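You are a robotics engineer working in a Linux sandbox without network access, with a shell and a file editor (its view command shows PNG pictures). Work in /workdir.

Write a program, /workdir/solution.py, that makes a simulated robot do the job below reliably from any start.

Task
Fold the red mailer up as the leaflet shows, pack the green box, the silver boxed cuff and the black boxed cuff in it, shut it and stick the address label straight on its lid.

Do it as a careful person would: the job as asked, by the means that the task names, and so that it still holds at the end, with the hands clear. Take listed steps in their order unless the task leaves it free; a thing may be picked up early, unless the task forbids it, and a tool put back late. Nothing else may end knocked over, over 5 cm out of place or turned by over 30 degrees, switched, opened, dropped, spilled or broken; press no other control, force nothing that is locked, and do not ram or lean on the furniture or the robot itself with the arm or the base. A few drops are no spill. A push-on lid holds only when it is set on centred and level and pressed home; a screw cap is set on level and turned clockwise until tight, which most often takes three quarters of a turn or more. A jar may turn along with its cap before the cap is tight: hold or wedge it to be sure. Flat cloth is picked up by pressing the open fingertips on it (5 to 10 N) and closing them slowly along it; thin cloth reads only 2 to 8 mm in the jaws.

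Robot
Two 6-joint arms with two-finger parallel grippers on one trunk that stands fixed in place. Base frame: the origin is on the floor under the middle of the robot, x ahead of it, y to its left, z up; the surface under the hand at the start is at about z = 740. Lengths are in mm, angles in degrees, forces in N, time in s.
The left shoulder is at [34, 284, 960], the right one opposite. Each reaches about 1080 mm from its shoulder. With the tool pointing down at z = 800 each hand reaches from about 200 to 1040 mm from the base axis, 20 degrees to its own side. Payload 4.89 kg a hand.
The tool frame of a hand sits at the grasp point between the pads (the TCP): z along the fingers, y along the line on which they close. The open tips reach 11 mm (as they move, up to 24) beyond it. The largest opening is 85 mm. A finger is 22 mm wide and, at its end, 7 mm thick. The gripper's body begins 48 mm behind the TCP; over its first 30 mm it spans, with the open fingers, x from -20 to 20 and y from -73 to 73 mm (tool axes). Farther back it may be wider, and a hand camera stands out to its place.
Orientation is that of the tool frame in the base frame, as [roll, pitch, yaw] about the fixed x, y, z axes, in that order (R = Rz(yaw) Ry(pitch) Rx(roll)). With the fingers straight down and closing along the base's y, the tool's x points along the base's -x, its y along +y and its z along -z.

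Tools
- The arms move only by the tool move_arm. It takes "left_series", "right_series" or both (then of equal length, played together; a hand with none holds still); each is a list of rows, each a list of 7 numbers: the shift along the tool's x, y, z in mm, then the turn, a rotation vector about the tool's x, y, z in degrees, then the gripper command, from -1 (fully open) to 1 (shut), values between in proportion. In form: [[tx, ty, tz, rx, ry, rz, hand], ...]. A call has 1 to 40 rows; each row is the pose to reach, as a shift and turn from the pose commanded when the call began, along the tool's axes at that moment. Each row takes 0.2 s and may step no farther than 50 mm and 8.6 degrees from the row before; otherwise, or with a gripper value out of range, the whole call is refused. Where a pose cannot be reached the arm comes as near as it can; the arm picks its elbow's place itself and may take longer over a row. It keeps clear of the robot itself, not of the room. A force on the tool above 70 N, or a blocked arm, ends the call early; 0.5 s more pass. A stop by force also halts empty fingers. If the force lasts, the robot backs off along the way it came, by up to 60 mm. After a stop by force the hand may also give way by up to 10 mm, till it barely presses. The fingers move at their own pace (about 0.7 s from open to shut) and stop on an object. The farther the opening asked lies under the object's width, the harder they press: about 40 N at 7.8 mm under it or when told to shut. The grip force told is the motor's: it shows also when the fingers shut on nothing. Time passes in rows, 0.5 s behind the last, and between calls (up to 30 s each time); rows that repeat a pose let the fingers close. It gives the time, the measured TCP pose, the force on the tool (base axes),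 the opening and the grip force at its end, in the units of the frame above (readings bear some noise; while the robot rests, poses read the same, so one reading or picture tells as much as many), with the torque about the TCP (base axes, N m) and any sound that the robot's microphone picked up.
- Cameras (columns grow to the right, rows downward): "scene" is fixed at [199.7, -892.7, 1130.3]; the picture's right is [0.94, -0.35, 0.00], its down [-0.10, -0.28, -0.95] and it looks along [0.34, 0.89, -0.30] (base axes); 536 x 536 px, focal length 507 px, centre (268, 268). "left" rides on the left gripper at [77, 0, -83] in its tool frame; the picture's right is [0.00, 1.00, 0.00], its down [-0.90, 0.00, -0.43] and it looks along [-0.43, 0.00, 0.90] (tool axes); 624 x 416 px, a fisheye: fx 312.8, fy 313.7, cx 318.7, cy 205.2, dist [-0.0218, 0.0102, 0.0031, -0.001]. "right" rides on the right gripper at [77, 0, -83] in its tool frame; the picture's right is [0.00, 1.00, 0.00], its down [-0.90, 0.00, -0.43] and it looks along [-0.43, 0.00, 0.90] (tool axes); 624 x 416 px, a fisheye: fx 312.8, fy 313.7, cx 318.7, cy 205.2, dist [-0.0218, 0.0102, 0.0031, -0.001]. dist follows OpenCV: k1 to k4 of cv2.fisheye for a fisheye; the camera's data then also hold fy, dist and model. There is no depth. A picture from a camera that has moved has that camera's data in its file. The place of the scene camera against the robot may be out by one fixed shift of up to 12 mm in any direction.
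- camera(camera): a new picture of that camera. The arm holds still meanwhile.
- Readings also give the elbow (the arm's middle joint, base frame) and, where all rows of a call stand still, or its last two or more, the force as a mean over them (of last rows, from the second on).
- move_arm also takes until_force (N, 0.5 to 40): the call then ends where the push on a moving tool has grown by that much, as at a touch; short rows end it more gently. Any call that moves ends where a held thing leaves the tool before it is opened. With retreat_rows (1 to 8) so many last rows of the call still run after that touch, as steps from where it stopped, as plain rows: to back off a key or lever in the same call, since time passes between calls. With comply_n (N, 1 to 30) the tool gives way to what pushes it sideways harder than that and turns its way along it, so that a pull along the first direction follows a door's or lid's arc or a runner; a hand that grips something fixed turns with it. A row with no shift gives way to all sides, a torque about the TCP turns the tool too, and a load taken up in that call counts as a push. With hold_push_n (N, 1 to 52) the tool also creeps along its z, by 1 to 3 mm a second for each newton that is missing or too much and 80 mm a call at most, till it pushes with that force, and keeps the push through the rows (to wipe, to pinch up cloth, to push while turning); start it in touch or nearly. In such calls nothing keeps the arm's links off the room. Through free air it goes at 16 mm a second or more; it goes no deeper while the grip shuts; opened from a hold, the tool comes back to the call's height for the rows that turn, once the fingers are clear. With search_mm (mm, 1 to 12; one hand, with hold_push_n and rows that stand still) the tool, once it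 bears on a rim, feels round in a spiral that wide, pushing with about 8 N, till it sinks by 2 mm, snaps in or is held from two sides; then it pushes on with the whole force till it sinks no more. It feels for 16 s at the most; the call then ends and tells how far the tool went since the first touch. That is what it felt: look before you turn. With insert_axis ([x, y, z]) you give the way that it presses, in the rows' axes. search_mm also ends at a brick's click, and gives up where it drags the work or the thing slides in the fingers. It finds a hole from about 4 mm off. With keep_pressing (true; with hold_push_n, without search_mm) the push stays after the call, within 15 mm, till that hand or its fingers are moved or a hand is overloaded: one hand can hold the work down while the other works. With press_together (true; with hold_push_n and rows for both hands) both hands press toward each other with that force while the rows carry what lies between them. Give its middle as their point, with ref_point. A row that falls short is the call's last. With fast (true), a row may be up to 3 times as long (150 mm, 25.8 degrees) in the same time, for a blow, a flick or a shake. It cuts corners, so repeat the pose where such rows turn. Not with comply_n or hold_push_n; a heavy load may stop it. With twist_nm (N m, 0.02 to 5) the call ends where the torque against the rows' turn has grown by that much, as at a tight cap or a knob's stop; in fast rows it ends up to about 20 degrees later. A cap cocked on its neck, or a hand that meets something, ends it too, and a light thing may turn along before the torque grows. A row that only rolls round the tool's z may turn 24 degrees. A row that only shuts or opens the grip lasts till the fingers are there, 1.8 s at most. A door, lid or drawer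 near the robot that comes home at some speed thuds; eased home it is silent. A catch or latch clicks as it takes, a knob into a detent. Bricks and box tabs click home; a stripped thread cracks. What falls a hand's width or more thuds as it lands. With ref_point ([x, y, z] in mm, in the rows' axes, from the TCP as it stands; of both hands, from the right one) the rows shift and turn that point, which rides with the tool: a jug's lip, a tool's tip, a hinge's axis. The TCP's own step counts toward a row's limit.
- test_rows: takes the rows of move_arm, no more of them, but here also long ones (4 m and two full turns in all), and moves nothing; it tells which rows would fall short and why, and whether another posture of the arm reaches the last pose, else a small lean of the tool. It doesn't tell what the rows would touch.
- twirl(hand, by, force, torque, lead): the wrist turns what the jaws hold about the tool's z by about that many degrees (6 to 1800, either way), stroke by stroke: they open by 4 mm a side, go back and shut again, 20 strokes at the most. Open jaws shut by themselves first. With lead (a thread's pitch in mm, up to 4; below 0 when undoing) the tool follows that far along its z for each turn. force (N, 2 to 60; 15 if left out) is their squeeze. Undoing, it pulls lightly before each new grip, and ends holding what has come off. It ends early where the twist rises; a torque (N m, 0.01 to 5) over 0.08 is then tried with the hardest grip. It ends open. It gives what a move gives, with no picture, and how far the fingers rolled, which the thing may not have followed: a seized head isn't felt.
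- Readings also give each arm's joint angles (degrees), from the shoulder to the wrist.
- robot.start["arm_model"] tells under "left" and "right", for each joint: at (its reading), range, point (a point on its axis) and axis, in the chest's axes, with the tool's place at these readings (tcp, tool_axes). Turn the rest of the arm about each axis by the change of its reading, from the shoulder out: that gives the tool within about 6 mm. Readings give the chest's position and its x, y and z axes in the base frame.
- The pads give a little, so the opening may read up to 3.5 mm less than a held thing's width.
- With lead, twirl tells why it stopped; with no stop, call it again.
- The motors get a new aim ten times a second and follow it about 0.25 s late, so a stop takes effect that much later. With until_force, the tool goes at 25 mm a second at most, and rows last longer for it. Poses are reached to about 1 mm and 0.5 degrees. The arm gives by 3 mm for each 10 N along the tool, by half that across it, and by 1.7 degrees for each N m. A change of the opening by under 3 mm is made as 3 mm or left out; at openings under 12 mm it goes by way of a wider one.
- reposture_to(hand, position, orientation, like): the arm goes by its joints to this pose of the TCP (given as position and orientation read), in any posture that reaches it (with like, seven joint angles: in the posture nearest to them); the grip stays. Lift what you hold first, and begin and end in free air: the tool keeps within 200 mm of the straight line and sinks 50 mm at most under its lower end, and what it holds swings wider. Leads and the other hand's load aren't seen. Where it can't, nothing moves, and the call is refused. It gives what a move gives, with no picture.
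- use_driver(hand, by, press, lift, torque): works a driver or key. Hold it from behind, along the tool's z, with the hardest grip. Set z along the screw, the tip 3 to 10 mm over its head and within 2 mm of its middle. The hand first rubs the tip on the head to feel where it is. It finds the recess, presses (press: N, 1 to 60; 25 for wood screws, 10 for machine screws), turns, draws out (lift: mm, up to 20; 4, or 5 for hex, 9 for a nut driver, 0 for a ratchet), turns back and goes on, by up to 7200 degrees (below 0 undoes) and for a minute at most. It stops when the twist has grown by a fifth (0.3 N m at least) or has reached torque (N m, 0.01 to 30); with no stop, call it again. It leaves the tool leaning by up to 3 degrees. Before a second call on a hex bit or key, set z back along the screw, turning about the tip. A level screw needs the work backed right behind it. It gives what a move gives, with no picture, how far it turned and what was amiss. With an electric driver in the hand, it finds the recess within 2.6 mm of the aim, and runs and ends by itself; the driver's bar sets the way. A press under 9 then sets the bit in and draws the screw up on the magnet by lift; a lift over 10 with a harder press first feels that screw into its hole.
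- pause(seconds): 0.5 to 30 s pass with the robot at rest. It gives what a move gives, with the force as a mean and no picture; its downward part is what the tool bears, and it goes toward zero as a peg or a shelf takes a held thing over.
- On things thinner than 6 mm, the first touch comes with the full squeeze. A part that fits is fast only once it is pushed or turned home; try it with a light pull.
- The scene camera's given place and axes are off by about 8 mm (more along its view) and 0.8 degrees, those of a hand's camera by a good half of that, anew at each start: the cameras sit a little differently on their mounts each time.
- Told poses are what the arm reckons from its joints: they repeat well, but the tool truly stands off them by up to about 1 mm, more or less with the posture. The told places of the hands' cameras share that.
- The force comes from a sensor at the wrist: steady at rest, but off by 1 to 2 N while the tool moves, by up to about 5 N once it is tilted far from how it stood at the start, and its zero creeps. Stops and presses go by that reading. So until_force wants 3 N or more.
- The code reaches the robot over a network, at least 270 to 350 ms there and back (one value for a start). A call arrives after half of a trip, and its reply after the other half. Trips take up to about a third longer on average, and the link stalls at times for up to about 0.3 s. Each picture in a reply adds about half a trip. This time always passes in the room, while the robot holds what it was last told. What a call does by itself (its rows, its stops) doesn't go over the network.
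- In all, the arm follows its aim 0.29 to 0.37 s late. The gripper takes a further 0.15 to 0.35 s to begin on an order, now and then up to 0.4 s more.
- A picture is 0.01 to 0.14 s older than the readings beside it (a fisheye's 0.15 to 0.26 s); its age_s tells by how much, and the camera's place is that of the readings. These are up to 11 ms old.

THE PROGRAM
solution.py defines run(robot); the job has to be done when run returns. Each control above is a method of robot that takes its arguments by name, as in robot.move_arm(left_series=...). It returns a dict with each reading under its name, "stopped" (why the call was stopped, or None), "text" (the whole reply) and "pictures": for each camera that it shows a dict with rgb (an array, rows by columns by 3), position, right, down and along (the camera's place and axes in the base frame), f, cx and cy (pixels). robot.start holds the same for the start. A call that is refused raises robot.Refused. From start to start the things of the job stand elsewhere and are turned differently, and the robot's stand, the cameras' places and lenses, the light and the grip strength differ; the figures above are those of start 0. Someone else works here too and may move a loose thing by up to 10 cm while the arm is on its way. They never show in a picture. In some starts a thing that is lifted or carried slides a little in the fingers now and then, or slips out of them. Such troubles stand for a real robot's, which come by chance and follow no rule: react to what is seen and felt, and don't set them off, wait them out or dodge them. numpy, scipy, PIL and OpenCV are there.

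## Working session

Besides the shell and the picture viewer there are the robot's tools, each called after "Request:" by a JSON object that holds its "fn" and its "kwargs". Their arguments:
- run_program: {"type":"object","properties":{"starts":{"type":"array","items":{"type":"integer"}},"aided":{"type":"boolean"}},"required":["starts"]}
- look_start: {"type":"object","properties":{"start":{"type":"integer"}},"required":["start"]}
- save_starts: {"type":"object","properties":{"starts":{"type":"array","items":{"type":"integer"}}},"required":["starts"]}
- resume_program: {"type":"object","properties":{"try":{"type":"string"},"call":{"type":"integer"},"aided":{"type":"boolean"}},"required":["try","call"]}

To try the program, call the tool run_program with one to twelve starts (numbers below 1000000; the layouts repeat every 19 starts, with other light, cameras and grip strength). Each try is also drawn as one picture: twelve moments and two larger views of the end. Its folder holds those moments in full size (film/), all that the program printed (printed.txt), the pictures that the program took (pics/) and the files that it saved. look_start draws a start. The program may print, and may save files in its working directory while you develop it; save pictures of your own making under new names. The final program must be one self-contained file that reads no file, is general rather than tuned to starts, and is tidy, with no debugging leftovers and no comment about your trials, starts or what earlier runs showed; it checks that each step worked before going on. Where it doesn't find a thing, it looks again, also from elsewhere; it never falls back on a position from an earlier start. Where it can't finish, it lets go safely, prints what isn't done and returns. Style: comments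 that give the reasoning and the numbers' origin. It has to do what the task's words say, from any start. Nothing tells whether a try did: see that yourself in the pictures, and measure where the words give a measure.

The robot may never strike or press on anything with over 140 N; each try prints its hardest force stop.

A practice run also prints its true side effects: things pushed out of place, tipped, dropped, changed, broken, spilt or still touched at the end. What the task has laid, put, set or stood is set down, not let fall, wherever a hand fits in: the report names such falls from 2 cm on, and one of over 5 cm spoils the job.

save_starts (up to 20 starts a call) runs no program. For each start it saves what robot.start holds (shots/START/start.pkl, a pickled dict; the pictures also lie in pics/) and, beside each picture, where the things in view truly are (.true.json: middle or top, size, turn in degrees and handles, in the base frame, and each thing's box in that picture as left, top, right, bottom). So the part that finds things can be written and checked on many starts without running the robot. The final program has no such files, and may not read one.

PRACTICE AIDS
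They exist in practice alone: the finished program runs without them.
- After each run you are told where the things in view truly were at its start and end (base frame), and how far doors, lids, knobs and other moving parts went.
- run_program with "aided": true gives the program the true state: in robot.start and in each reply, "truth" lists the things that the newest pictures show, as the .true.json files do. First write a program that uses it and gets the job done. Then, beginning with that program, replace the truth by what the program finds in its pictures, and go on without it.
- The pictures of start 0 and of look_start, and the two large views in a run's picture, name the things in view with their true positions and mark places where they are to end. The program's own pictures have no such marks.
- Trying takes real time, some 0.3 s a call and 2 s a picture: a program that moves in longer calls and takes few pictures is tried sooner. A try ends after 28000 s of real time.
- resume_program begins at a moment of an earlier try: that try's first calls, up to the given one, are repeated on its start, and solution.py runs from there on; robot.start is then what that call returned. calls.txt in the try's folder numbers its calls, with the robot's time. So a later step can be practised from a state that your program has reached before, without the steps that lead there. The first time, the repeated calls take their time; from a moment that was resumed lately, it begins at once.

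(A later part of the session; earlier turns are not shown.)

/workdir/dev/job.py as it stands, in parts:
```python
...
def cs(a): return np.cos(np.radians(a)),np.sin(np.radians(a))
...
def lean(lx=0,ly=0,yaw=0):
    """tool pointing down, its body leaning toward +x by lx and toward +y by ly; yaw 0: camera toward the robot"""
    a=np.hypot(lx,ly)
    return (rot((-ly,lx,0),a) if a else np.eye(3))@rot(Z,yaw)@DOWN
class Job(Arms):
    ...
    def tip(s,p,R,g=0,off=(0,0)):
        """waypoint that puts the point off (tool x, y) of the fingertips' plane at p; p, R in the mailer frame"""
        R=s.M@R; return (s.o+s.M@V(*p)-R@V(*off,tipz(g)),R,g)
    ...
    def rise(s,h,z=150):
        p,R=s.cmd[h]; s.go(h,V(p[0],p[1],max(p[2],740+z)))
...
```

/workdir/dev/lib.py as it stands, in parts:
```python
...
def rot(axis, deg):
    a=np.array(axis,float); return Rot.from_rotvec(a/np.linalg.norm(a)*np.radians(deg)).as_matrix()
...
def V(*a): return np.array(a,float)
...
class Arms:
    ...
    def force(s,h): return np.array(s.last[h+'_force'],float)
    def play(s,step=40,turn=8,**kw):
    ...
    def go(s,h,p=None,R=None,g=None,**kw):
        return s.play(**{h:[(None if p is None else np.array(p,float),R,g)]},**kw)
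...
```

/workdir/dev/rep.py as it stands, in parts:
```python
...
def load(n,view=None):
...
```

Request:
{"fn": "resume_program", "kwargs": {"try": "049_start0", "call": 542, "aided": true}}

```text
start 0: the program ran to its end; ended at 778 s after 29 calls; force stops 0; side effects: po label is still touched; picture: runs/050_start0/film.png
truly, at the start (base frame, mm): red mailer middle [531.0, -30.0, 741.0], turned -89.0 degrees; green box middle [397.0, 284.0, 751.0], turned -23.0 degrees; red mailer inside top [535.0, -30.0, 743.0], turned -89.0 degrees; boxed cuff middle [547.0, -377.0, 774.0], turned 65.0 degrees; boxed cuff middle [730.0, -280.0, 774.0], turned -57.0 degrees; address label middle [614.0, 282.0, 815.0], turned -61.0 degrees; red mailer right inner wall middle [537.0, -268.0, 741.0], turned to 0.0 degrees (shut 90.0, open 0.0); label feeder middle [643.0, 298.0, 777.0], turned -61.0 degrees; red mailer right wall top middle [536.0, -226.0, 741.0], turned to 0.0 degrees (shut 90.0, open 0.0); red mailer left back ear middle [632.0, 113.0, 741.0], turned to 0.0 degrees (shut 90.0, open 0.0); red mailer right outer wall middle [535.0, -183.0, 741.0], turned to -0.0 degrees (shut 90.0, open 0.0); red mailer left lid wing middle [738.0, 107.0, 741.0], turned to 0.0 degrees (shut 90.0, open 0.0); red mailer left wall top middle [526.0, 166.0, 741.0], turned to 0.0 degrees (shut 90.0, open 0.0); red mailer left inner wall middle [525.0, 208.0, 741.0], turned to 0.0 degrees (shut 90.0, open 0.0); red mailer right front ear middle [430.0, -173.0, 741.0], turned to -0.0 degrees (shut 90.0, open 0.0); red mailer left outer wall middle [527.0, 123.0, 741.0], turned to -0.0 degrees (shut 90.0, open 0.0)
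truly, at the end (base frame, mm): address label middle [528.0, 236.0, 851.0], turned -58.0 degrees; label feeder middle [541.0, 246.0, 798.0], turned -58.0 degrees; red mailer left wall top middle [574.0, -58.0, 820.0], turned to 93.0 degrees (shut 90.0, open 0.0); red mailer left outer wall middle [574.0, -54.0, 781.0], turned to 89.7 degrees (shut 90.0, open 0.0); red mailer left inner wall middle [574.0, -61.0, 781.0], turned to 86.4 degrees (shut 90.0, open 0.0); red mailer lid middle [573.0, -168.0, 819.0], turned to 90.2 degrees (shut 90.0, open 0.0); red mailer front wall middle [506.0, -167.0, 781.0], turned to 89.3 degrees (shut 90.0, open 0.0); mailer leaflet middle [985.0, 46.0, 873.0], turned -92.0 degrees; red mailer right lid wing middle [572.0, -268.0, 789.0], turned to 93.0 degrees (shut 90.0, open 0.0); red mailer right wall top middle [572.0, -278.0, 820.0], turned to 93.8 degrees (shut 90.0, open 0.0); red mailer right outer wall middle [572.0, -281.0, 781.0], turned to 89.7 degrees (shut 90.0, open 0.0)
truly, parts that move: red mailer right inner wall turns from 90 (shut) to 0 (open) degrees: 0 at the start, 0 to 85.7 on the way, 85.7 at the end; red mailer right wall top turns from 90 (shut) to 0 (open) degrees: 0 at the start, 0 to 93.8 on the way, 93.8 at the end; red mailer left back ear turns from 90 (shut) to 0 (open) degrees: 0 at the start, 0 to 0 on the way, 0 at the end; red mailer right outer wall turns from 90 (shut) to 0 (open) degrees: -0 at the start, -0 to 89.7 on the way, 89.7 at the end; red mailer left lid wing turns from 90 (shut) to 0 (open) degrees: 0 at the start, 0 to 93.4 on the way, 93.4 at the end; red mailer left wall top turns from 90 (shut) to 0 (open) degrees: 0 at the start, 0 to 93 on the way, 93 at the end; red mailer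 left inner wall turns from 90 (shut) to 0 (open) degrees: 0 at the start, 0 to 86.4 on the way, 86.4 at the end; red mailer right front ear turns from 90 (shut) to 0 (open) degrees: -0 at the start, -0 to -0 on the way, -0 at the end
In [-0.6 -1.3  1.7] ([614.0, 282.0, 815.0], -61.0, 0, [814.0, 816.0]) [643.0, 298.0, 777.0] 23.5 0.0
Shut [ 3.   2.4 15.5] ([614.0, 282.0, 821.0], -61.0, 0, [814.0, 828.0]) [643.0, 298.0, 777.0] 2.9 35.6
Out-40 [11.2  5.1 12.7] ([614.0, 282.0, 821.0], -61.0, 0, [814.0, 828.0]) [643.0, 298.0, 777.0] 2.9 35.3
Out-45 [11.9  6.  12.5] ([611.0, 280.0, 820.0], -61.0, 3, [812.0, 827.0]) [641.0, 297.0, 780.0] 3.3 35.0
Out-55 [10.  5. 12.] ([601.0, 274.0, 817.0], -61.0, 12, [806.0, 828.0]) [635.0, 293.0, 787.0] 2.4 34.2
Out-75 [7.3 4.1 1.5] ([579.0, 261.0, 814.0], -61.0, 31, [787.0, 840.0]) [620.0, 285.0, 798.0] 0.4 32.2
Out-100 [ 8.7  4.2 -1.6] ([558.0, 250.0, 813.0], -61.0, 32, [786.0, 840.0]) [600.0, 274.0, 799.0] 0.4 32.8
Out-130 [ 7.8  3.  -0.8] ([534.0, 236.0, 815.0], -61.0, 27, [791.0, 839.0]) [574.0, 258.0, 797.0] 0.4 33.0
Out-130 [  1.5   0.4 -13.5] ([528.0, 236.0, 851.0], -58.0, 22, [826.0, 875.0]) [541.0, 246.0, 798.0] 1.5 33.0
```

```bash
cd /workdir; d=$(ls -d runs/* | tail -1); python3 - $d <<'E'
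import sys,glob,cv2,numpy as np
F=sorted(glob.glob(sys.argv[1]+'/pics/*right.png'))[-9:]
I=[cv2.resize(cv2.imread(f)[::-1,::-1][60:300,120:470],None,fx=1.25,fy=1.25) for f in F]
cv2.imwrite('tmp/a.png',np.vstack([np.hstack(I[i:i+3]) for i in (0,3,6)]))
E
```

```text
(no output)
```

View /workdir/tmp/a.png

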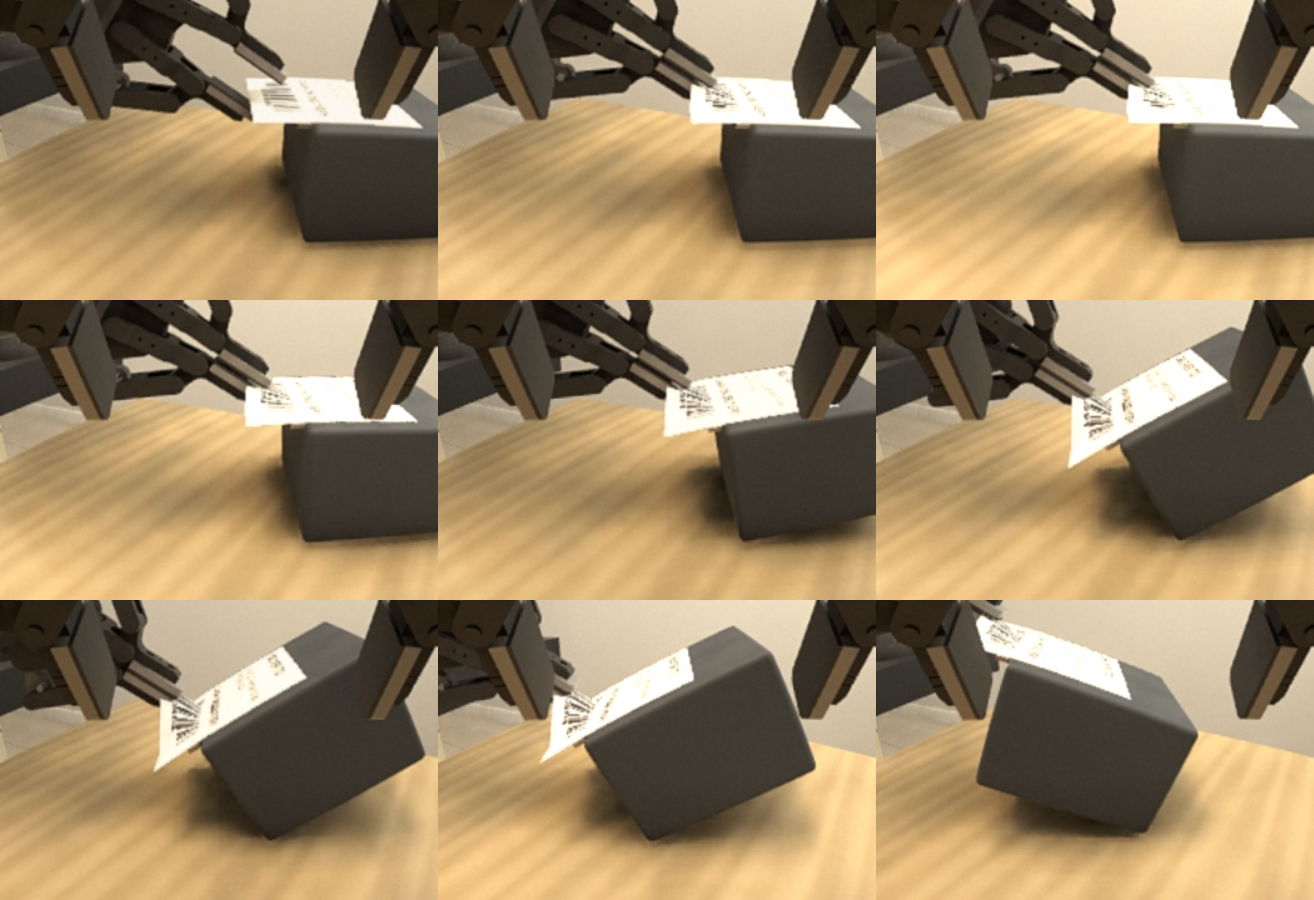

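```bash
cd /workdir; python3 - <<'E'
import sys,glob,cv2,numpy as np
A=sorted(glob.glob('runs/049_start0/pics/*left.png')); B=sorted(glob.glob('runs/050_start0/pics/*left.png'))
F=[A[-9],A[-8],A[-7],A[-6],A[-5],A[-4],A[-2],B[-5],B[-1]]
I=[cv2.resize(cv2.imread(f)[60:340,150:500],None,fx=1.25,fy=1.25,interpolation=cv2.INTER_CUBIC) for f in F]
cv2.imwrite('tmp/a.png',np.vstack([np.hstack(I[i:i+3]) for i in (0,3,6)]))
E
```

```text
(no output)
```

View /workdir/tmp/a.png

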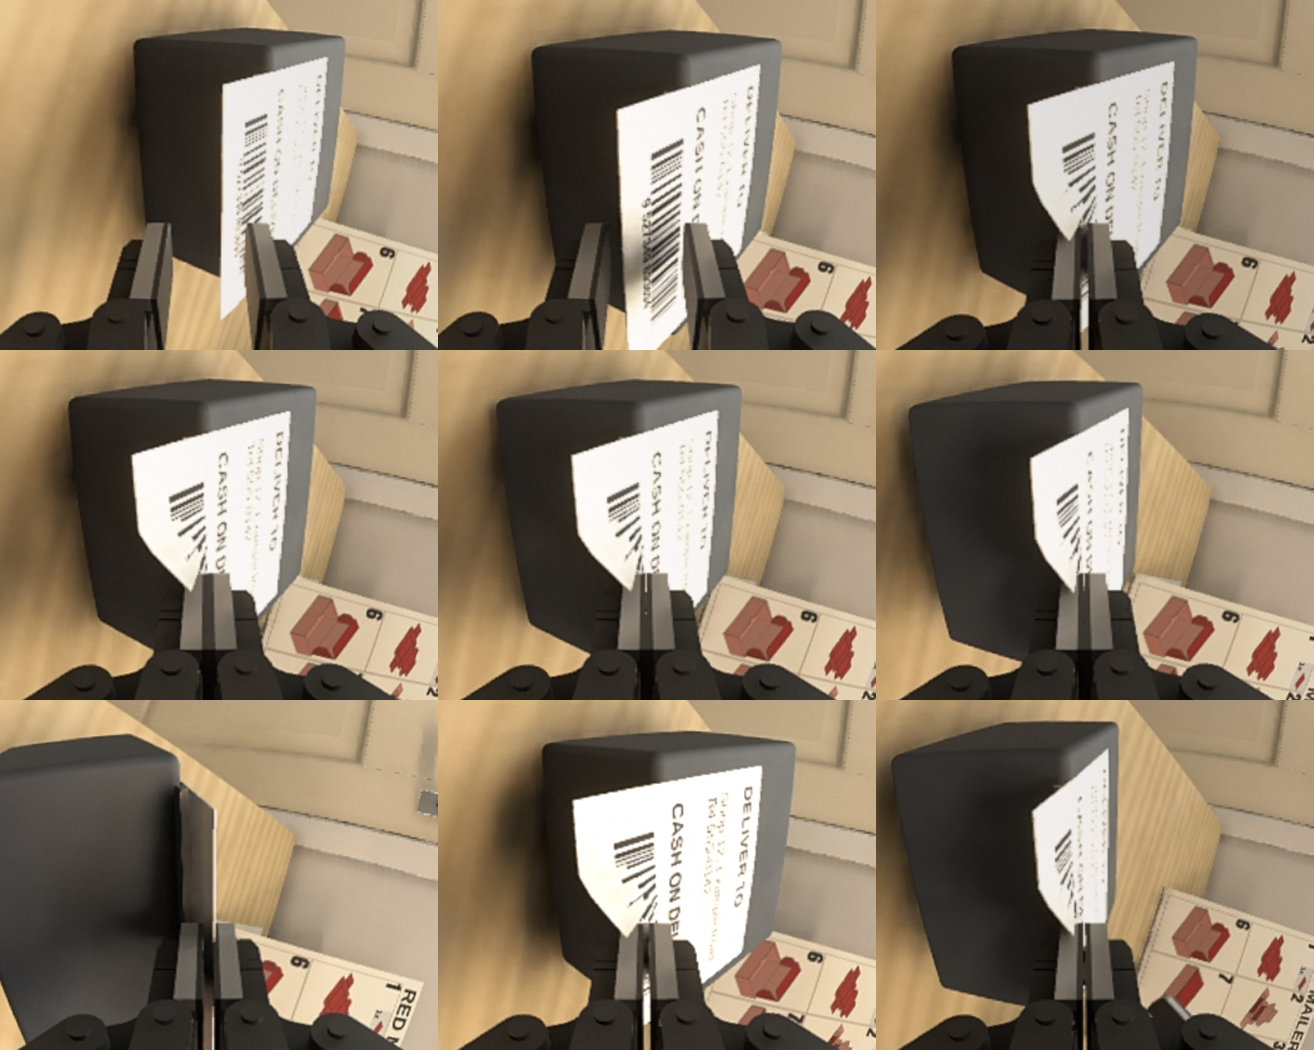

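```bash
cd /workdir; cat > tmp/e.py <<'E'
def run(robot,J=None):
    J=Job(robot); J.cams=('left',); J.only=('l',); J.gap['left']=24
    J.o=V(614,282,740); J.M=rot(Z,29)
    def show(tag):
        T=J.show(tag.lower(),J.cams); t=T.get('address label'); print(tag,J.M.T@J.force('left'),t and (t['centre'],t['yaw'],t['tilt'],t['foot_top_z']),T.get('label feeder',{}).get('centre'),J.last['left_finger_gap'],J.last['left_finger_force'])
    R=lean(10,-35,0)
    J.rise('right',190); J.run('right',[J.tip((72,-100,190),R),J.tip((72,-30,100),R)]); J.run('right',[J.tip((72,-30,65),R)],until_force=5)
    J.run('right',[(None,)]*6,hold_push_n=25,keep_pressing=True,insert_axis=[float(v) for v in (J.M@R).T@-Z])
    at=lambda x,z,g,b=55:J.tip((x,0,z),lean(-b,0,-90),g)
    J.run('left',[at(-37,77,24)],step=10)
    J.run('left',[at(-37,80,16)]); J.run('left',[at(-37,81,0),(None,)]); show('Shut')
    for b in (45,35,25,15,5):
        J.run('left',[at(-27-12*cs(90-b)[0],75+12*cs(90-b)[1],0,b)],step=4); show(f'B{b}')
    for x,z in ((-26,91),(-22,95),(-16,102),(-5,114),(10,130)):
        J.run('left',[at(x,z,0,5)],step=3,until_force=35); show(f'Out{x}')
E
cat dev/lib.py dev/job.py tmp/e.py > solution.py
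```

```text
(no output)
```

Request:
{"fn": "resume_program", "kwargs": {"try": "049_start0", "call": 542, "aided": true}}

```text
start 0: the program ran to its end; ended at 784 s after 28 calls; force stops 0; side effects: po label is still touched; picture: runs/051_start0/film.png
truly, at the start (base frame, mm): red mailer middle [531.0, -30.0, 741.0], turned -89.0 degrees; green box middle [397.0, 284.0, 751.0], turned -23.0 degrees; red mailer inside top [535.0, -30.0, 743.0], turned -89.0 degrees; boxed cuff middle [547.0, -377.0, 774.0], turned 65.0 degrees; boxed cuff middle [730.0, -280.0, 774.0], turned -57.0 degrees; address label middle [614.0, 282.0, 815.0], turned -61.0 degrees; red mailer right inner wall middle [537.0, -268.0, 741.0], turned to 0.0 degrees (shut 90.0, open 0.0); label feeder middle [643.0, 298.0, 777.0], turned -61.0 degrees; red mailer right wall top middle [536.0, -226.0, 741.0], turned to 0.0 degrees (shut 90.0, open 0.0); red mailer left back ear middle [632.0, 113.0, 741.0], turned to 0.0 degrees (shut 90.0, open 0.0); red mailer right outer wall middle [535.0, -183.0, 741.0], turned to -0.0 degrees (shut 90.0, open 0.0); red mailer left lid wing middle [738.0, 107.0, 741.0], turned to 0.0 degrees (shut 90.0, open 0.0); red mailer left wall top middle [526.0, 166.0, 741.0], turned to 0.0 degrees (shut 90.0, open 0.0); red mailer left inner wall middle [525.0, 208.0, 741.0], turned to 0.0 degrees (shut 90.0, open 0.0); red mailer right front ear middle [430.0, -173.0, 741.0], turned to -0.0 degrees (shut 90.0, open 0.0); red mailer left outer wall middle [527.0, 123.0, 741.0], turned to -0.0 degrees (shut 90.0, open 0.0)
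truly, at the end (base frame, mm): address label middle [632.0, 291.0, 847.0], turned -61.0 degrees; label feeder middle [652.0, 303.0, 790.0], turned -61.0 degrees; mailer leaflet middle [985.0, 46.0, 873.0], turned -92.0 degrees; red mailer left wall top middle [574.0, -58.0, 820.0], turned to 93.0 degrees (shut 90.0, open 0.0); red mailer left outer wall middle [574.0, -54.0, 781.0], turned to 89.7 degrees (shut 90.0, open 0.0); red mailer left inner wall middle [574.0, -61.0, 781.0], turned to 86.4 degrees (shut 90.0, open 0.0); red mailer lid middle [573.0, -168.0, 819.0], turned to 90.2 degrees (shut 90.0, open 0.0); red mailer front wall middle [506.0, -167.0, 781.0], turned to 89.3 degrees (shut 90.0, open 0.0)
truly, parts that move: red mailer right inner wall turns from 90 (shut) to 0 (open) degrees: 0 at the start, 0 to 85.7 on the way, 85.7 at the end; red mailer right wall top turns from 90 (shut) to 0 (open) degrees: 0 at the start, 0 to 93.8 on the way, 93.8 at the end; red mailer left back ear turns from 90 (shut) to 0 (open) degrees: 0 at the start, 0 to 0 on the way, 0 at the end; red mailer right outer wall turns from 90 (shut) to 0 (open) degrees: -0 at the start, -0 to 89.7 on the way, 89.7 at the end; red mailer left lid wing turns from 90 (shut) to 0 (open) degrees: 0 at the start, 0 to 93.4 on the way, 93.4 at the end; red mailer left wall top turns from 90 (shut) to 0 (open) degrees: 0 at the start, 0 to 93 on the way, 93 at the end; red mailer left inner wall turns from 90 (shut) to 0 (open) degrees: 0 at the start, 0 to 86.4 on the way, 86.4 at the end; red mailer right front ear turns from 90 (shut) to 0 (open) degrees: -0 at the start, -0 to -0 on the way, -0 at the end
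Shut [ 5.9  2.7 10.8] ([614.0, 282.0, 823.0], -61.0, 0, [814.0, 833.0]) [643.0, 298.0, 777.0] 0.9 33.2
B45 [ 5.1  2.3 11. ] ([614.0, 282.0, 826.0], -61.0, 0, [814.0, 837.0]) [643.0, 298.0, 777.0] 1.1 33.0
B35 [ 5.7  0.4 11.6] ([614.0, 282.0, 827.0], -61.0, 0, [814.0, 841.0]) [643.0, 298.0, 777.0] 1.1 32.7
B25 [ 5.4  1.8 13. ] ([614.0, 282.0, 829.0], -61.0, 0, [814.0, 844.0]) [643.0, 298.0, 777.0] 1.5 33.4
B15 [ 7.8 -0.2 13.5] ([614.0, 282.0, 830.0], -61.0, 0, [814.0, 847.0]) [643.0, 298.0, 777.0] 1.5 33.8
B5 [14.9 -0.6  9. ] ([613.0, 281.0, 831.0], -61.0, 1, [814.0, 849.0]) [643.0, 297.0, 778.0] 1.1 32.9
Out-26 [13.7 -1.7  0.2] ([614.0, 282.0, 831.0], -61.0, 0, [814.0, 849.0]) [643.0, 298.0, 777.0] 0.9 32.5
Out-22 [ 4.8 -0.9 -1.5] ([614.0, 281.0, 832.0], -61.0, 0, [814.0, 849.0]) [643.0, 298.0, 777.0] 0.4 32.0
Out-16 [-6.6 -0.8 -5. ] ([614.0, 281.0, 832.0], -61.0, 0, [814.0, 849.0]) [643.0, 298.0, 777.0] 0.4 31.9
Out-5 [-3.  -1.2 -9. ] ([617.0, 283.0, 835.0], -61.0, 3, [817.0, 853.0]) [645.0, 299.0, 780.0] 0.4 31.9
Out10 [-2.7  0.6 -8.7] ([632.0, 291.0, 847.0], -61.0, 14, [823.0, 872.0]) [652.0, 303.0, 790.0] 0.4 31.6
```

```bash
cd /workdir; d=$(ls -d runs/* | tail -1); python3 - $d <<'E'
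import sys,glob,cv2,numpy as np
F=sorted(glob.glob(sys.argv[1]+'/pics/*left.png'))[-9:]
I=[cv2.resize(cv2.imread(f)[60:340,150:500],None,fx=1,fy=1,interpolation=cv2.INTER_CUBIC) for f in F]
cv2.imwrite('tmp/a.png',np.vstack([np.hstack(I[i:i+3]) for i in (0,3,6)]))
E
```

```text
(no output)
```

View /workdir/tmp/a.png

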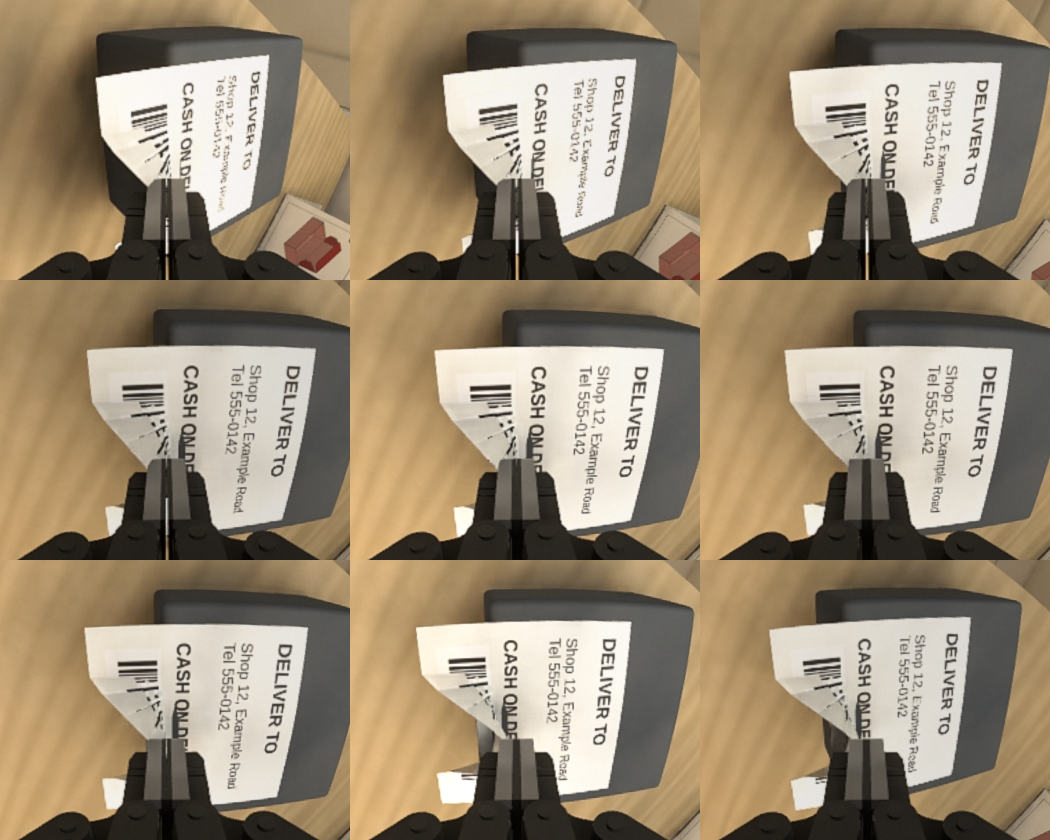

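```bash
cd /workdir; python3 - <<'E'
import json,glob
for k in range(19):
    T={}
    for f in glob.glob(f'/workdir/shots/{k}/pics/*.true.json'):
        for t in json.load(open(f))['things']: T[t['name']]=t
    print(k,T['address label']['centre'][:2],T['address label']['yaw'],T['address label']['size'],T['green box']['centre'][:2],T['red mailer']['centre'][:2],T['red mailer']['yaw']+90,T.get('mailer leaflet',{}).get('centre'))
E
cat > tmp/e.py <<'E'
def run(robot,J=None):
    J=Job(robot); J.cams=('left',); J.only=('l',)
    t=[t for t in robot.start['truth'] if t['name']=='address label'][0]
    J.o=V(*t['centre'][:2],740); J.M=rot(Z,t['yaw']+90); var=VAR[int(t['centre'][0])]; print('variant',var)
    def show(tag):
        T=J.show(tag.lower(),J.cams); t=T.get('address label'); f=T.get('label feeder')
        print(tag,J.M.T@J.force('left'),t and (J.M.T@(t['centre']-J.o),t['tilt']),f and (J.M.T@(f['centre']-J.o),f['tilt']),J.last['left_finger_gap'])
    y=-36 if var=='corner' else 0
    at=lambda x,z,g,b=55:J.tip((x,y,z),lean(-b,0,-90),g)
    J.play(left=[J.tip((-60,0,260),lean(0,0,0),24)]); J.go('left',None,J.M@lean(0,0,-90))
    if var=='hold':
        R=lean(10,-35,90)
        J.rise('right',190); J.run('right',[J.tip((60,-100,190),R),J.tip((60,-20,100),R)]); J.run('right',[J.tip((60,-20,65),R)],until_force=5)
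        J.run('right',[(None,)]*8,hold_push_n=48,keep_pressing=True,insert_axis=[float(v) for v in (J.M@R).T@-Z])
    J.run('left',[at(-80,120,24),at(-65,80,24)]); J.run('left',[at(-35,80,24)],step=10)
    J.run('left',[at(-35,86,16)]); J.run('left',[at(-33,86.5,0),(None,)]); show('Shut')
    if var=='plain': P=[(-35,88),(-38,90),(-42,93),(-50,98)]
    if var=='corner': P=[(-32,92),(-29,100),(-25,110),(-15,130)]
    if var=='hold': P=[(-34,90),(-35,94),(-36,98),(-37,102),(-37,107),(-37,115),(-35,130)]
    for x,z in P:
        J.run('left',[at(x,z,0)],step=3,until_force=35); show(f'Out{x},{z}')
E
```

```text
0 [614.0, 282.0] -61.0 [100.0, 100.0, 0.0] [397.0, 284.0] [531.0, -30.0] 1.0 None
1 [703.0, 359.0] -117.0 [100.0, 100.0, 0.0] [359.0, 463.0] [424.0, 39.0] 13.0 None
2 [572.0, 269.0] -91.0 [100.0, 100.0, 0.0] [417.0, 234.0] [436.0, -102.0] 20.0 None
3 [727.0, 339.0] -86.0 [100.0, 100.0, 0.0] [515.0, 413.0] [439.0, 45.0] -12.0 None
4 [649.0, 400.0] -108.0 [100.0, 100.0, 0.0] [434.0, 392.0] [432.0, 6.0] 14.0 None
5 [763.0, 298.0] -88.0 [100.0, 100.0, 0.0] [587.0, 360.0] [513.0, 19.0] 6.0 None
6 [562.0, 357.0] -81.0 [100.0, 100.0, 0.0] [358.0, 446.0] [340.0, 24.0] -11.0 None
7 [608.0, 394.0] -69.0 [100.0, 100.0, 0.0] [442.0, 461.0] [484.0, 76.0] 5.0 None
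8 [583.0, 359.0] -103.0 [100.0, 100.0, 0.0] [373.0, 382.0] [398.0, 69.0] -20.0 None
9 [547.0, 261.0] -72.0 [100.0, 100.0, 0.0] [304.0, 323.0] [384.0, -27.0] -5.0 None
10 [588.0, 347.0] -97.0 [100.0, 100.0, 0.0] [432.0, 396.0] [361.0, 38.0] 4.0 None
11 [692.0, 261.0] -74.0 [100.0, 100.0, 0.0] [396.0, 329.0] [437.0, -4.0] -11.0 None
12 [689.0, 390.0] -84.0 [100.0, 100.0, 0.0] [483.0, 493.0] [475.0, 83.0] 21.0 None
13 [640.0, 377.0] -109.0 [100.0, 100.0, 0.0] [406.0, 416.0] [465.0, 92.0] -9.0 None
14 [628.0, 382.0] -79.0 [100.0, 100.0, 0.0] [336.0, 371.0] [434.0, 114.0] -11.0 None
15 [648.0, 276.0] -69.0 [100.0, 100.0, 0.0] [415.0, 380.0] [425.0, 14.0] 10.0 None
16 [749.0, 339.0] -126.0 [100.0, 100.0, 0.0] [539.0, 394.0] [520.0, 25.0] 6.0 None
17 [663.0, 391.0] -80.0 [100.0, 100.0, 0.0] [465.0, 478.0] [439.0, 121.0] 16.0 None
18 [548.0, 310.0] -88.0 [100.0, 100.0, 0.0] [335.0, 355.0] [345.0, -6.0] -11.0 None
```

```bash
cd /workdir; echo "VAR={727:'plain',692:'corner',648:'hold'}" >> tmp/e.py; cat dev/lib.py dev/job.py tmp/e.py > solution.py
```

```text
(no output)
```

Request:
{"fn": "run_program", "kwargs": {"starts": [3,11,15], "aided": true}}

```text
start 3: the program ran to its end; ended at 21 s after 15 calls; force stops 0; side effects: po label is still touched; picture: runs/052_start3/film.png
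truly, at the start (base frame, mm): red mailer middle [439.0, 45.0, 741.0], turned -102.0 degrees; green box middle [515.0, 413.0, 751.0], turned -2.0 degrees; red mailer inside top [443.0, 45.0, 743.0], turned -102.0 degrees; boxed cuff middle [692.0, -239.0, 774.0], turned -17.0 degrees; boxed cuff middle [536.0, -299.0, 774.0], turned -179.0 degrees; address label middle [727.0, 339.0, 815.0], turned -86.0 degrees; label feeder middle [760.0, 341.0, 777.0], turned -86.0 degrees; red mailer right lid wing middle [618.0, -127.0, 741.0], turned to 0.0 degrees (shut 90.0, open 0.0); red mailer right back ear middle [513.0, -113.0, 741.0], turned to 0.0 degrees (shut 90.0, open 0.0); red mailer left lid wing middle [672.0, 132.0, 741.0], turned to 0.0 degrees (shut 90.0, open 0.0); red mailer left back ear middle [570.0, 161.0, 741.0], turned to 0.0 degrees (shut 90.0, open 0.0); red mailer lid middle [645.0, 3.0, 741.0], turned to -0.0 degrees (shut 90.0, open 0.0); red mailer left inner wall middle [487.0, 279.0, 741.0], turned to 0.0 degrees (shut 90.0, open 0.0); red mailer right wall top middle [399.0, -146.0, 741.0], turned to 0.0 degrees (shut 90.0, open 0.0); red mailer right outer wall middle [408.0, -104.0, 741.0], turned to -0.0 degrees (shut 90.0, open 0.0); red mailer back wall middle [543.0, 24.0, 741.0], turned to -0.0 degrees (shut 90.0, open 0.0)
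truly, at the end (base frame, mm): red mailer middle [439.0, 45.0, 741.0], turned -102.0 degrees; green box middle [515.0, 413.0, 751.0], turned -2.0 degrees; red mailer inside top [443.0, 45.0, 743.0], turned -102.0 degrees; boxed cuff middle [692.0, -239.0, 774.0], turned -17.0 degrees; boxed cuff middle [536.0, -299.0, 774.0], turned -179.0 degrees; address label middle [712.0, 338.0, 830.0], turned -86.0 degrees; label feeder middle [743.0, 340.0, 781.0], turned -86.0 degrees; red mailer left inner wall middle [487.0, 279.0, 741.0], turned to 0.0 degrees (shut 90.0, open 0.0); red mailer left back ear middle [570.0, 161.0, 741.0], turned to 0.0 degrees (shut 90.0, open 0.0); red mailer left lid wing middle [672.0, 132.0, 741.0], turned to 0.0 degrees (shut 90.0, open 0.0); red mailer left wall top middle [479.0, 237.0, 741.0], turned to 0.0 degrees (shut 90.0, open 0.0); red mailer left outer wall middle [470.0, 195.0, 741.0], turned to -0.0 degrees (shut 90.0, open 0.0); red mailer right lid wing middle [618.0, -127.0, 741.0], turned to 0.0 degrees (shut 90.0, open 0.0); red mailer right back ear middle [513.0, -113.0, 741.0], turned to 0.0 degrees (shut 90.0, open 0.0); red mailer lid middle [645.0, 3.0, 741.0], turned to -0.0 degrees (shut 90.0, open 0.0); red mailer left front ear middle [365.0, 204.0, 741.0], turned to -0.0 degrees (shut 90.0, open 0.0)
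truly, parts that move: red mailer right lid wing turns from 90 (shut) to 0 (open) degrees: 0 at the start, 0 to 0 on the way, 0 at the end; red mailer right back ear turns from 90 (shut) to 0 (open) degrees: 0 at the start, 0 to 0 on the way, 0 at the end; red mailer left lid wing turns from 90 (shut) to 0 (open) degrees: 0 at the start, 0 to 0 on the way, 0 at the end; red mailer left back ear turns from 90 (shut) to 0 (open) degrees: 0 at the start, 0 to 0 on the way, 0 at the end; red mailer lid turns from 90 (shut) to 0 (open) degrees: -0 at the start, -0 to -0 on the way, -0 at the end; red mailer left inner wall turns from 90 (shut) to 0 (open) degrees: 0 at the start, 0 to 0 on the way, 0 at the end; red mailer right wall top turns from 90 (shut) to 0 (open) degrees: 0 at the start, 0 to 0 on the way, 0 at the end; red mailer right outer wall turns from 90 (shut) to 0 (open) degrees: -0 at the start, -0 to -0 on the way, -0 at the end
variant plain
Shut [ 2.3 -0.2  0.2] (array([ 0.,  0., 85.]), 0) (array([33.1, -0.3, 37. ]), 0) 0.3
Out-35,88 [ 7.6 -1.2 -3.7] (array([ 0.,  0., 85.]), 0) (array([33.1, -0.3, 37. ]), 0) 0.3
Out-38,90 [15.5 -1.9 -8.3] (array([-1. ,  0.1, 85. ]), 0) (array([32.1, -0.2, 37. ]), 0) 0.3
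Out-42,93 [  8.7  -0.  -11.6] (array([-7.1, -0.5, 85. ]), 0) (array([26.1,  0.2, 37. ]), 0) 0.3
Out-50,98 [  6.7   0.2 -15.3] (array([-15.,   0.,  90.]), 3) (array([16. , -0.1, 41. ]), 3) 0.7

start 11: the program ran to its end; ended at 22 s after 15 calls; force stops 0; side effects: po label is still touched; picture: runs/052_start11/film.png
truly, at the start (base frame, mm): red mailer middle [437.0, -4.0, 741.0], turned -101.0 degrees; green box middle [396.0, 329.0, 751.0], turned 152.0 degrees; red mailer inside top [441.0, -5.0, 743.0], turned -101.0 degrees; boxed cuff middle [596.0, -295.0, 774.0], turned 2.0 degrees; boxed cuff middle [716.0, -250.0, 774.0], turned 167.0 degrees; address label middle [692.0, 261.0, 815.0], turned -74.0 degrees; red mailer right lid wing middle [619.0, -174.0, 741.0], turned to 0.0 degrees (shut 90.0, open 0.0); red mailer right back ear middle [513.0, -162.0, 741.0], turned to 0.0 degrees (shut 90.0, open 0.0); label feeder middle [724.0, 270.0, 777.0], turned -74.0 degrees; red mailer left inner wall middle [482.0, 229.0, 741.0], turned to 0.0 degrees (shut 90.0, open 0.0); red mailer left wall top middle [474.0, 188.0, 741.0], turned to 0.0 degrees (shut 90.0, open 0.0); red mailer left back ear middle [567.0, 113.0, 741.0], turned to 0.0 degrees (shut 90.0, open 0.0); red mailer left outer wall middle [466.0, 146.0, 741.0], turned to -0.0 degrees (shut 90.0, open 0.0); red mailer right outer wall middle [408.0, -155.0, 741.0], turned to -0.0 degrees (shut 90.0, open 0.0); red mailer right wall top middle [400.0, -197.0, 741.0], turned to 0.0 degrees (shut 90.0, open 0.0); red mailer lid middle [644.0, -44.0, 741.0], turned to -0.0 degrees (shut 90.0, open 0.0)
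truly, at the end (base frame, mm): red mailer middle [437.0, -4.0, 741.0], turned -101.0 degrees; green box middle [396.0, 329.0, 751.0], turned 152.0 degrees; red mailer inside top [441.0, -5.0, 743.0], turned -101.0 degrees; boxed cuff middle [596.0, -295.0, 774.0], turned 2.0 degrees; boxed cuff middle [716.0, -250.0, 774.0], turned 167.0 degrees; address label middle [705.0, 263.0, 847.0], turned -72.0 degrees; label feeder middle [713.0, 265.0, 777.0], turned -75.0 degrees; red mailer left lid wing middle [669.0, 85.0, 741.0], turned to 0.0 degrees (shut 90.0, open 0.0); red mailer left back ear middle [567.0, 113.0, 741.0], turned to 0.0 degrees (shut 90.0, open 0.0); red mailer left inner wall middle [482.0, 229.0, 741.0], turned to 0.0 degrees (shut 90.0, open 0.0); red mailer left wall top middle [474.0, 188.0, 741.0], turned to 0.0 degrees (shut 90.0, open 0.0); red mailer left outer wall middle [466.0, 146.0, 741.0], turned to -0.0 degrees (shut 90.0, open 0.0); red mailer right lid wing middle [619.0, -174.0, 741.0], turned to 0.0 degrees (shut 90.0, open 0.0); red mailer right back ear middle [513.0, -162.0, 741.0], turned to 0.0 degrees (shut 90.0, open 0.0); red mailer lid middle [644.0, -44.0, 741.0], turned to -0.0 degrees (shut 90.0, open 0.0); red mailer back wall middle [541.0, -25.0, 741.0], turned to -0.0 degrees (shut 90.0, open 0.0)
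truly, parts that move: red mailer right lid wing turns from 90 (shut) to 0 (open) degrees: 0 at the start, 0 to 0 on the way, 0 at the end; red mailer right back ear turns from 90 (shut) to 0 (open) degrees: 0 at the start, 0 to 0 on the way, 0 at the end; red mailer left inner wall turns from 90 (shut) to 0 (open) degrees: 0 at the start, 0 to 0 on the way, 0 at the end; red mailer left wall top turns from 90 (shut) to 0 (open) degrees: 0 at the start, 0 to 0 on the way, 0 at the end; red mailer left back ear turns from 90 (shut) to 0 (open) degrees: 0 at the start, 0 to 0 on the way, 0 at the end; red mailer left outer wall turns from 90 (shut) to 0 (open) degrees: -0 at the start, -0 to -0 on the way, -0 at the end; red mailer right outer wall turns from 90 (shut) to 0 (open) degrees: -0 at the start, -0 to -0 on the way, -0 at the end; red mailer right wall top turns from 90 (shut) to 0 (open) degrees: 0 at the start, 0 to 0 on the way, 0 at the end
variant corner
Shut [2.2 0.2 1. ] (array([ 0.,  0., 85.]), 0) (array([33.2, -0.2, 37. ]), 0) 0.4
Out-32,92 [  1.5   0.5 -10. ] (array([ 1.2,  0.7, 86. ]), 1) (array([33.2, -0.2, 38. ]), 1) 0.8
Out-29,100 [  5.2   0.9 -13.5] (array([ 5.4,  0.5, 91. ]), 4) (array([35.2, -0.7, 42. ]), 4) 0.8
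Out-25,110 [  5.5   0.9 -13.8] (array([ 9.5,  0.4, 98. ]), 10) (array([35.2, -0.7, 47. ]), 10) 0.8
Out-15,130 [2.  0.2 0.4] (array([ 13. ,  -1.7, 107. ]), 39) (array([21.3, -1.9, 37. ]), 0) 0.4

start 15: the program ran to its end; ended at 39 s after 25 calls; force stops 0; side effects: po label is still touched; picture: runs/052_start15/film.png
truly, at the start (base frame, mm): red mailer middle [425.0, 14.0, 741.0], turned -80.0 degrees; green box middle [415.0, 380.0, 751.0], turned -72.0 degrees; red mailer inside top [429.0, 14.0, 743.0], turned -80.0 degrees; boxed cuff middle [688.0, -419.0, 774.0], turned 96.0 degrees; boxed cuff middle [712.0, -228.0, 774.0], turned -120.0 degrees; address label middle [648.0, 276.0, 815.0], turned -69.0 degrees; label feeder middle [679.0, 288.0, 777.0], turned -69.0 degrees; red mailer left lid wing middle [609.0, 181.0, 741.0], turned to 0.0 degrees (shut 90.0, open 0.0); red mailer left back ear middle [503.0, 170.0, 741.0], turned to 0.0 degrees (shut 90.0, open 0.0); red mailer lid middle [632.0, 51.0, 741.0], turned to -0.0 degrees (shut 90.0, open 0.0); red mailer tuck flap middle [732.0, 69.0, 741.0], turned to -0.0 degrees (shut 90.0, open 0.0); red mailer back wall middle [530.0, 33.0, 741.0], turned to -0.0 degrees (shut 90.0, open 0.0); red mailer left outer wall middle [398.0, 164.0, 741.0], turned to -0.0 degrees (shut 90.0, open 0.0); red mailer left wall top middle [390.0, 206.0, 741.0], turned to 0.0 degrees (shut 90.0, open 0.0); red mailer left inner wall middle [383.0, 248.0, 741.0], turned to 0.0 degrees (shut 90.0, open 0.0); red mailer right inner wall middle [468.0, -221.0, 741.0], turned to 0.0 degrees (shut 90.0, open 0.0)
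truly, at the end (base frame, mm): red mailer middle [425.0, 14.0, 741.0], turned -80.0 degrees; green box middle [415.0, 380.0, 751.0], turned -72.0 degrees; red mailer inside top [429.0, 14.0, 743.0], turned -80.0 degrees; boxed cuff middle [688.0, -419.0, 774.0], turned 96.0 degrees; boxed cuff middle [712.0, -228.0, 774.0], turned -120.0 degrees; address label middle [645.0, 275.0, 851.0], turned -68.0 degrees; label feeder middle [657.0, 279.0, 800.0], turned -68.0 degrees; red mailer left lid wing middle [609.0, 181.0, 741.0], turned to 0.0 degrees (shut 90.0, open 0.0); red mailer tuck flap middle [732.0, 69.0, 741.0], turned to -0.0 degrees (shut 90.0, open 0.0); red mailer left back ear middle [503.0, 170.0, 741.0], turned to 0.0 degrees (shut 90.0, open 0.0); red mailer lid middle [632.0, 51.0, 741.0], turned to -0.0 degrees (shut 90.0, open 0.0); red mailer left wall top middle [390.0, 206.0, 741.0], turned to 0.0 degrees (shut 90.0, open 0.0); red mailer left inner wall middle [383.0, 248.0, 741.0], turned to 0.0 degrees (shut 90.0, open 0.0); red mailer left outer wall middle [398.0, 164.0, 741.0], turned to -0.0 degrees (shut 90.0, open 0.0); red mailer back wall middle [530.0, 33.0, 741.0], turned to -0.0 degrees (shut 90.0, open 0.0); red mailer right lid wing middle [656.0, -78.0, 741.0], turned to 0.0 degrees (shut 90.0, open 0.0)
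truly, parts that move: red mailer left lid wing turns from 90 (shut) to 0 (open) degrees: 0 at the start, 0 to 0 on the way, 0 at the end; red mailer left back ear turns from 90 (shut) to 0 (open) degrees: 0 at the start, 0 to 0 on the way, 0 at the end; red mailer lid turns from 90 (shut) to 0 (open) degrees: -0 at the start, -0 to -0 on the way, -0 at the end; red mailer tuck flap turns from 90 (shut) to 0 (open) degrees: -0 at the start, -0 to -0 on the way, -0 at the end; red mailer back wall turns from 90 (shut) to 0 (open) degrees: -0 at the start, -0 to -0 on the way, -0 at the end; red mailer left outer wall turns from 90 (shut) to 0 (open) degrees: -0 at the start, -0 to -0 on the way, -0 at the end; red mailer left wall top turns from 90 (shut) to 0 (open) degrees: 0 at the start, 0 to 0 on the way, 0 at the end; red mailer left inner wall turns from 90 (shut) to 0 (open) degrees: 0 at the start, 0 to 0 on the way, 0 at the end
variant hold
Shut [ 0.9 -3.2  0. ] (array([ 0.,  0., 85.]), 0) (array([33.2,  0.1, 37. ]), 0) 0.4
Out-34,90 [ 4.9 -3.1 -6.5] (array([ 0.,  0., 85.]), 0) (array([33.2,  0.1, 37. ]), 0) 0.4
Out-35,94 [  7.3  -0.7 -13.3] (array([-1.3, -0.6, 86. ]), 0) (array([31.9, -0.5, 38. ]), 0) 0.4
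Out-36,98 [  3.7   0.5 -13. ] (array([-1.3, -0.6, 90. ]), 3) (array([28.8, -0.3, 41. ]), 3) 0.8
Out-37,102 [  3.4  -0.1 -12.9] (array([-3.2,  0.1, 92. ]), 6) (array([26.9,  0.4, 43. ]), 6) 0.8
Out-37,107 [  1.5   0.6 -12.4] (array([-3.2,  0.1, 96. ]), 9) (array([23.8,  0.5, 46. ]), 9) 0.8
Out-37,115 [  2.9  -0.  -13.3] (array([ -3.2,   0.1, 101. ]), 14) (array([20.2, -0.3, 50. ]), 14) 0.8
Out-35,130 [  4.6  -0.1 -16.7] (array([ -3.2,   0.1, 111. ]), 27) (array([ 9.5, -0.4, 60. ]), 27) 0.8
```

```bash
cd /workdir; grep -v "^out\|^shut" runs/052_start15/log.txt | cut -c1-130 | head -12; grep "^out\|^shut" runs/052_start15/log.txt | sed 's/.*| F//'; python3 - <<'E'
import sys,glob,cv2,numpy as np
F=sorted(glob.glob('runs/052_start11/pics/*left.png'))[-3:]+sorted(glob.glob('runs/052_start11/film/*.png'))[-3:]+sorted(glob.glob('runs/052_start15/film/*.png'))[-5::2]
print(F)
I=[cv2.resize(cv2.imread(f)[20:400,100:520] if 'left' in f else cv2.imread(f),(420,380),interpolation=cv2.INTER_CUBIC) for f in F]
cv2.imwrite('tmp/a.png',np.vstack([np.hstack(I[i:i+3]) for i in (0,3,6)]))
E
```

```text
  t=1.5 left n=3 err=[-0.1  0.1 -0.3] F=[ 0.1 -0.1 -0.4] gap=24.0/0   
  t=4.9 left n=12 err=[-0.1 -0.1 -0.3] F=[-0.2 -0.1 -0.3] gap=24.0/0   
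  t=6.0 right n=1 err=[0. 0. 0.] F=[ 0.   0.  -0.1] gap=85.2/0   
  t=10.2 right n=19 err=[ 23.8 -93.4  93.5] F=[-1.1  1.   1.1] gap=0.0/36   
   resync [ 23.8 -93.4  93.5]
  t=14.2 right n=5 err=[ 11.1 -51.   68.5] F=[-1.2  0.8  1.9] gap=0.0/36 {'until_force': 5}  
   resync [ 11.1 -51.   68.5]
  t=16.7 right n=8 err=[ -0.3  -0.8 -48.5] F=[-1.2  1.2  1.6] gap=0.0/37 {'hold_push_n': 48, 'keep_pressing': True, 'insert_axis':
   resync [ -0.3  -0.8 -48.5]
  t=19.5 left n=9 err=[-0.6 -0.1  0.1] F=[1.3 0.8 0.4] gap=24.0/0   
  t=21.1 left n=3 err=[-1.6 -0.3 -0.4] F=[-2.5 -0.4 -0.3] gap=24.0/1   
  t=22.9 left n=1 err=[-0.2 -0.2 -0.2] F=[ 1.5  0.3 -0.1] gap=16.0/0   
 [ 2.  -2.7  0. ] [-1.2  0.8  1.5]
 [ 5.7 -1.1 -6.5] [-0.9  1.   1.3]
 [  7.1   2.  -13.3] [-1.2  0.6  1.4]
 [  3.3   1.8 -13. ] [-1.2  0.9  1.3]
 [  3.2   1.1 -12.9] [-0.9  1.   1.6]
 [  1.2   1.1 -12.4] [-1.2  0.8  1.3]
 [  2.7   1.  -13.3] [-1.1  0.9  1.6]
 [  4.3   1.5 -16.7] [-1.   1.   1.5]
['runs/052_start11/pics/013_left.png', 'runs/052_start11/pics/016_left.png', 'runs/052_start11/pics/018_left.png', 'runs/052_start11/film/09_18s.png', 'runs/052_start11/film/10_22s.png', 'runs/052_start11/film/11_22s.png', 'runs/052_start15/film/07_25s.png', 'runs/052_start15/film/09_36s.png', 'runs/052_start15/film/11_39s.png']
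```

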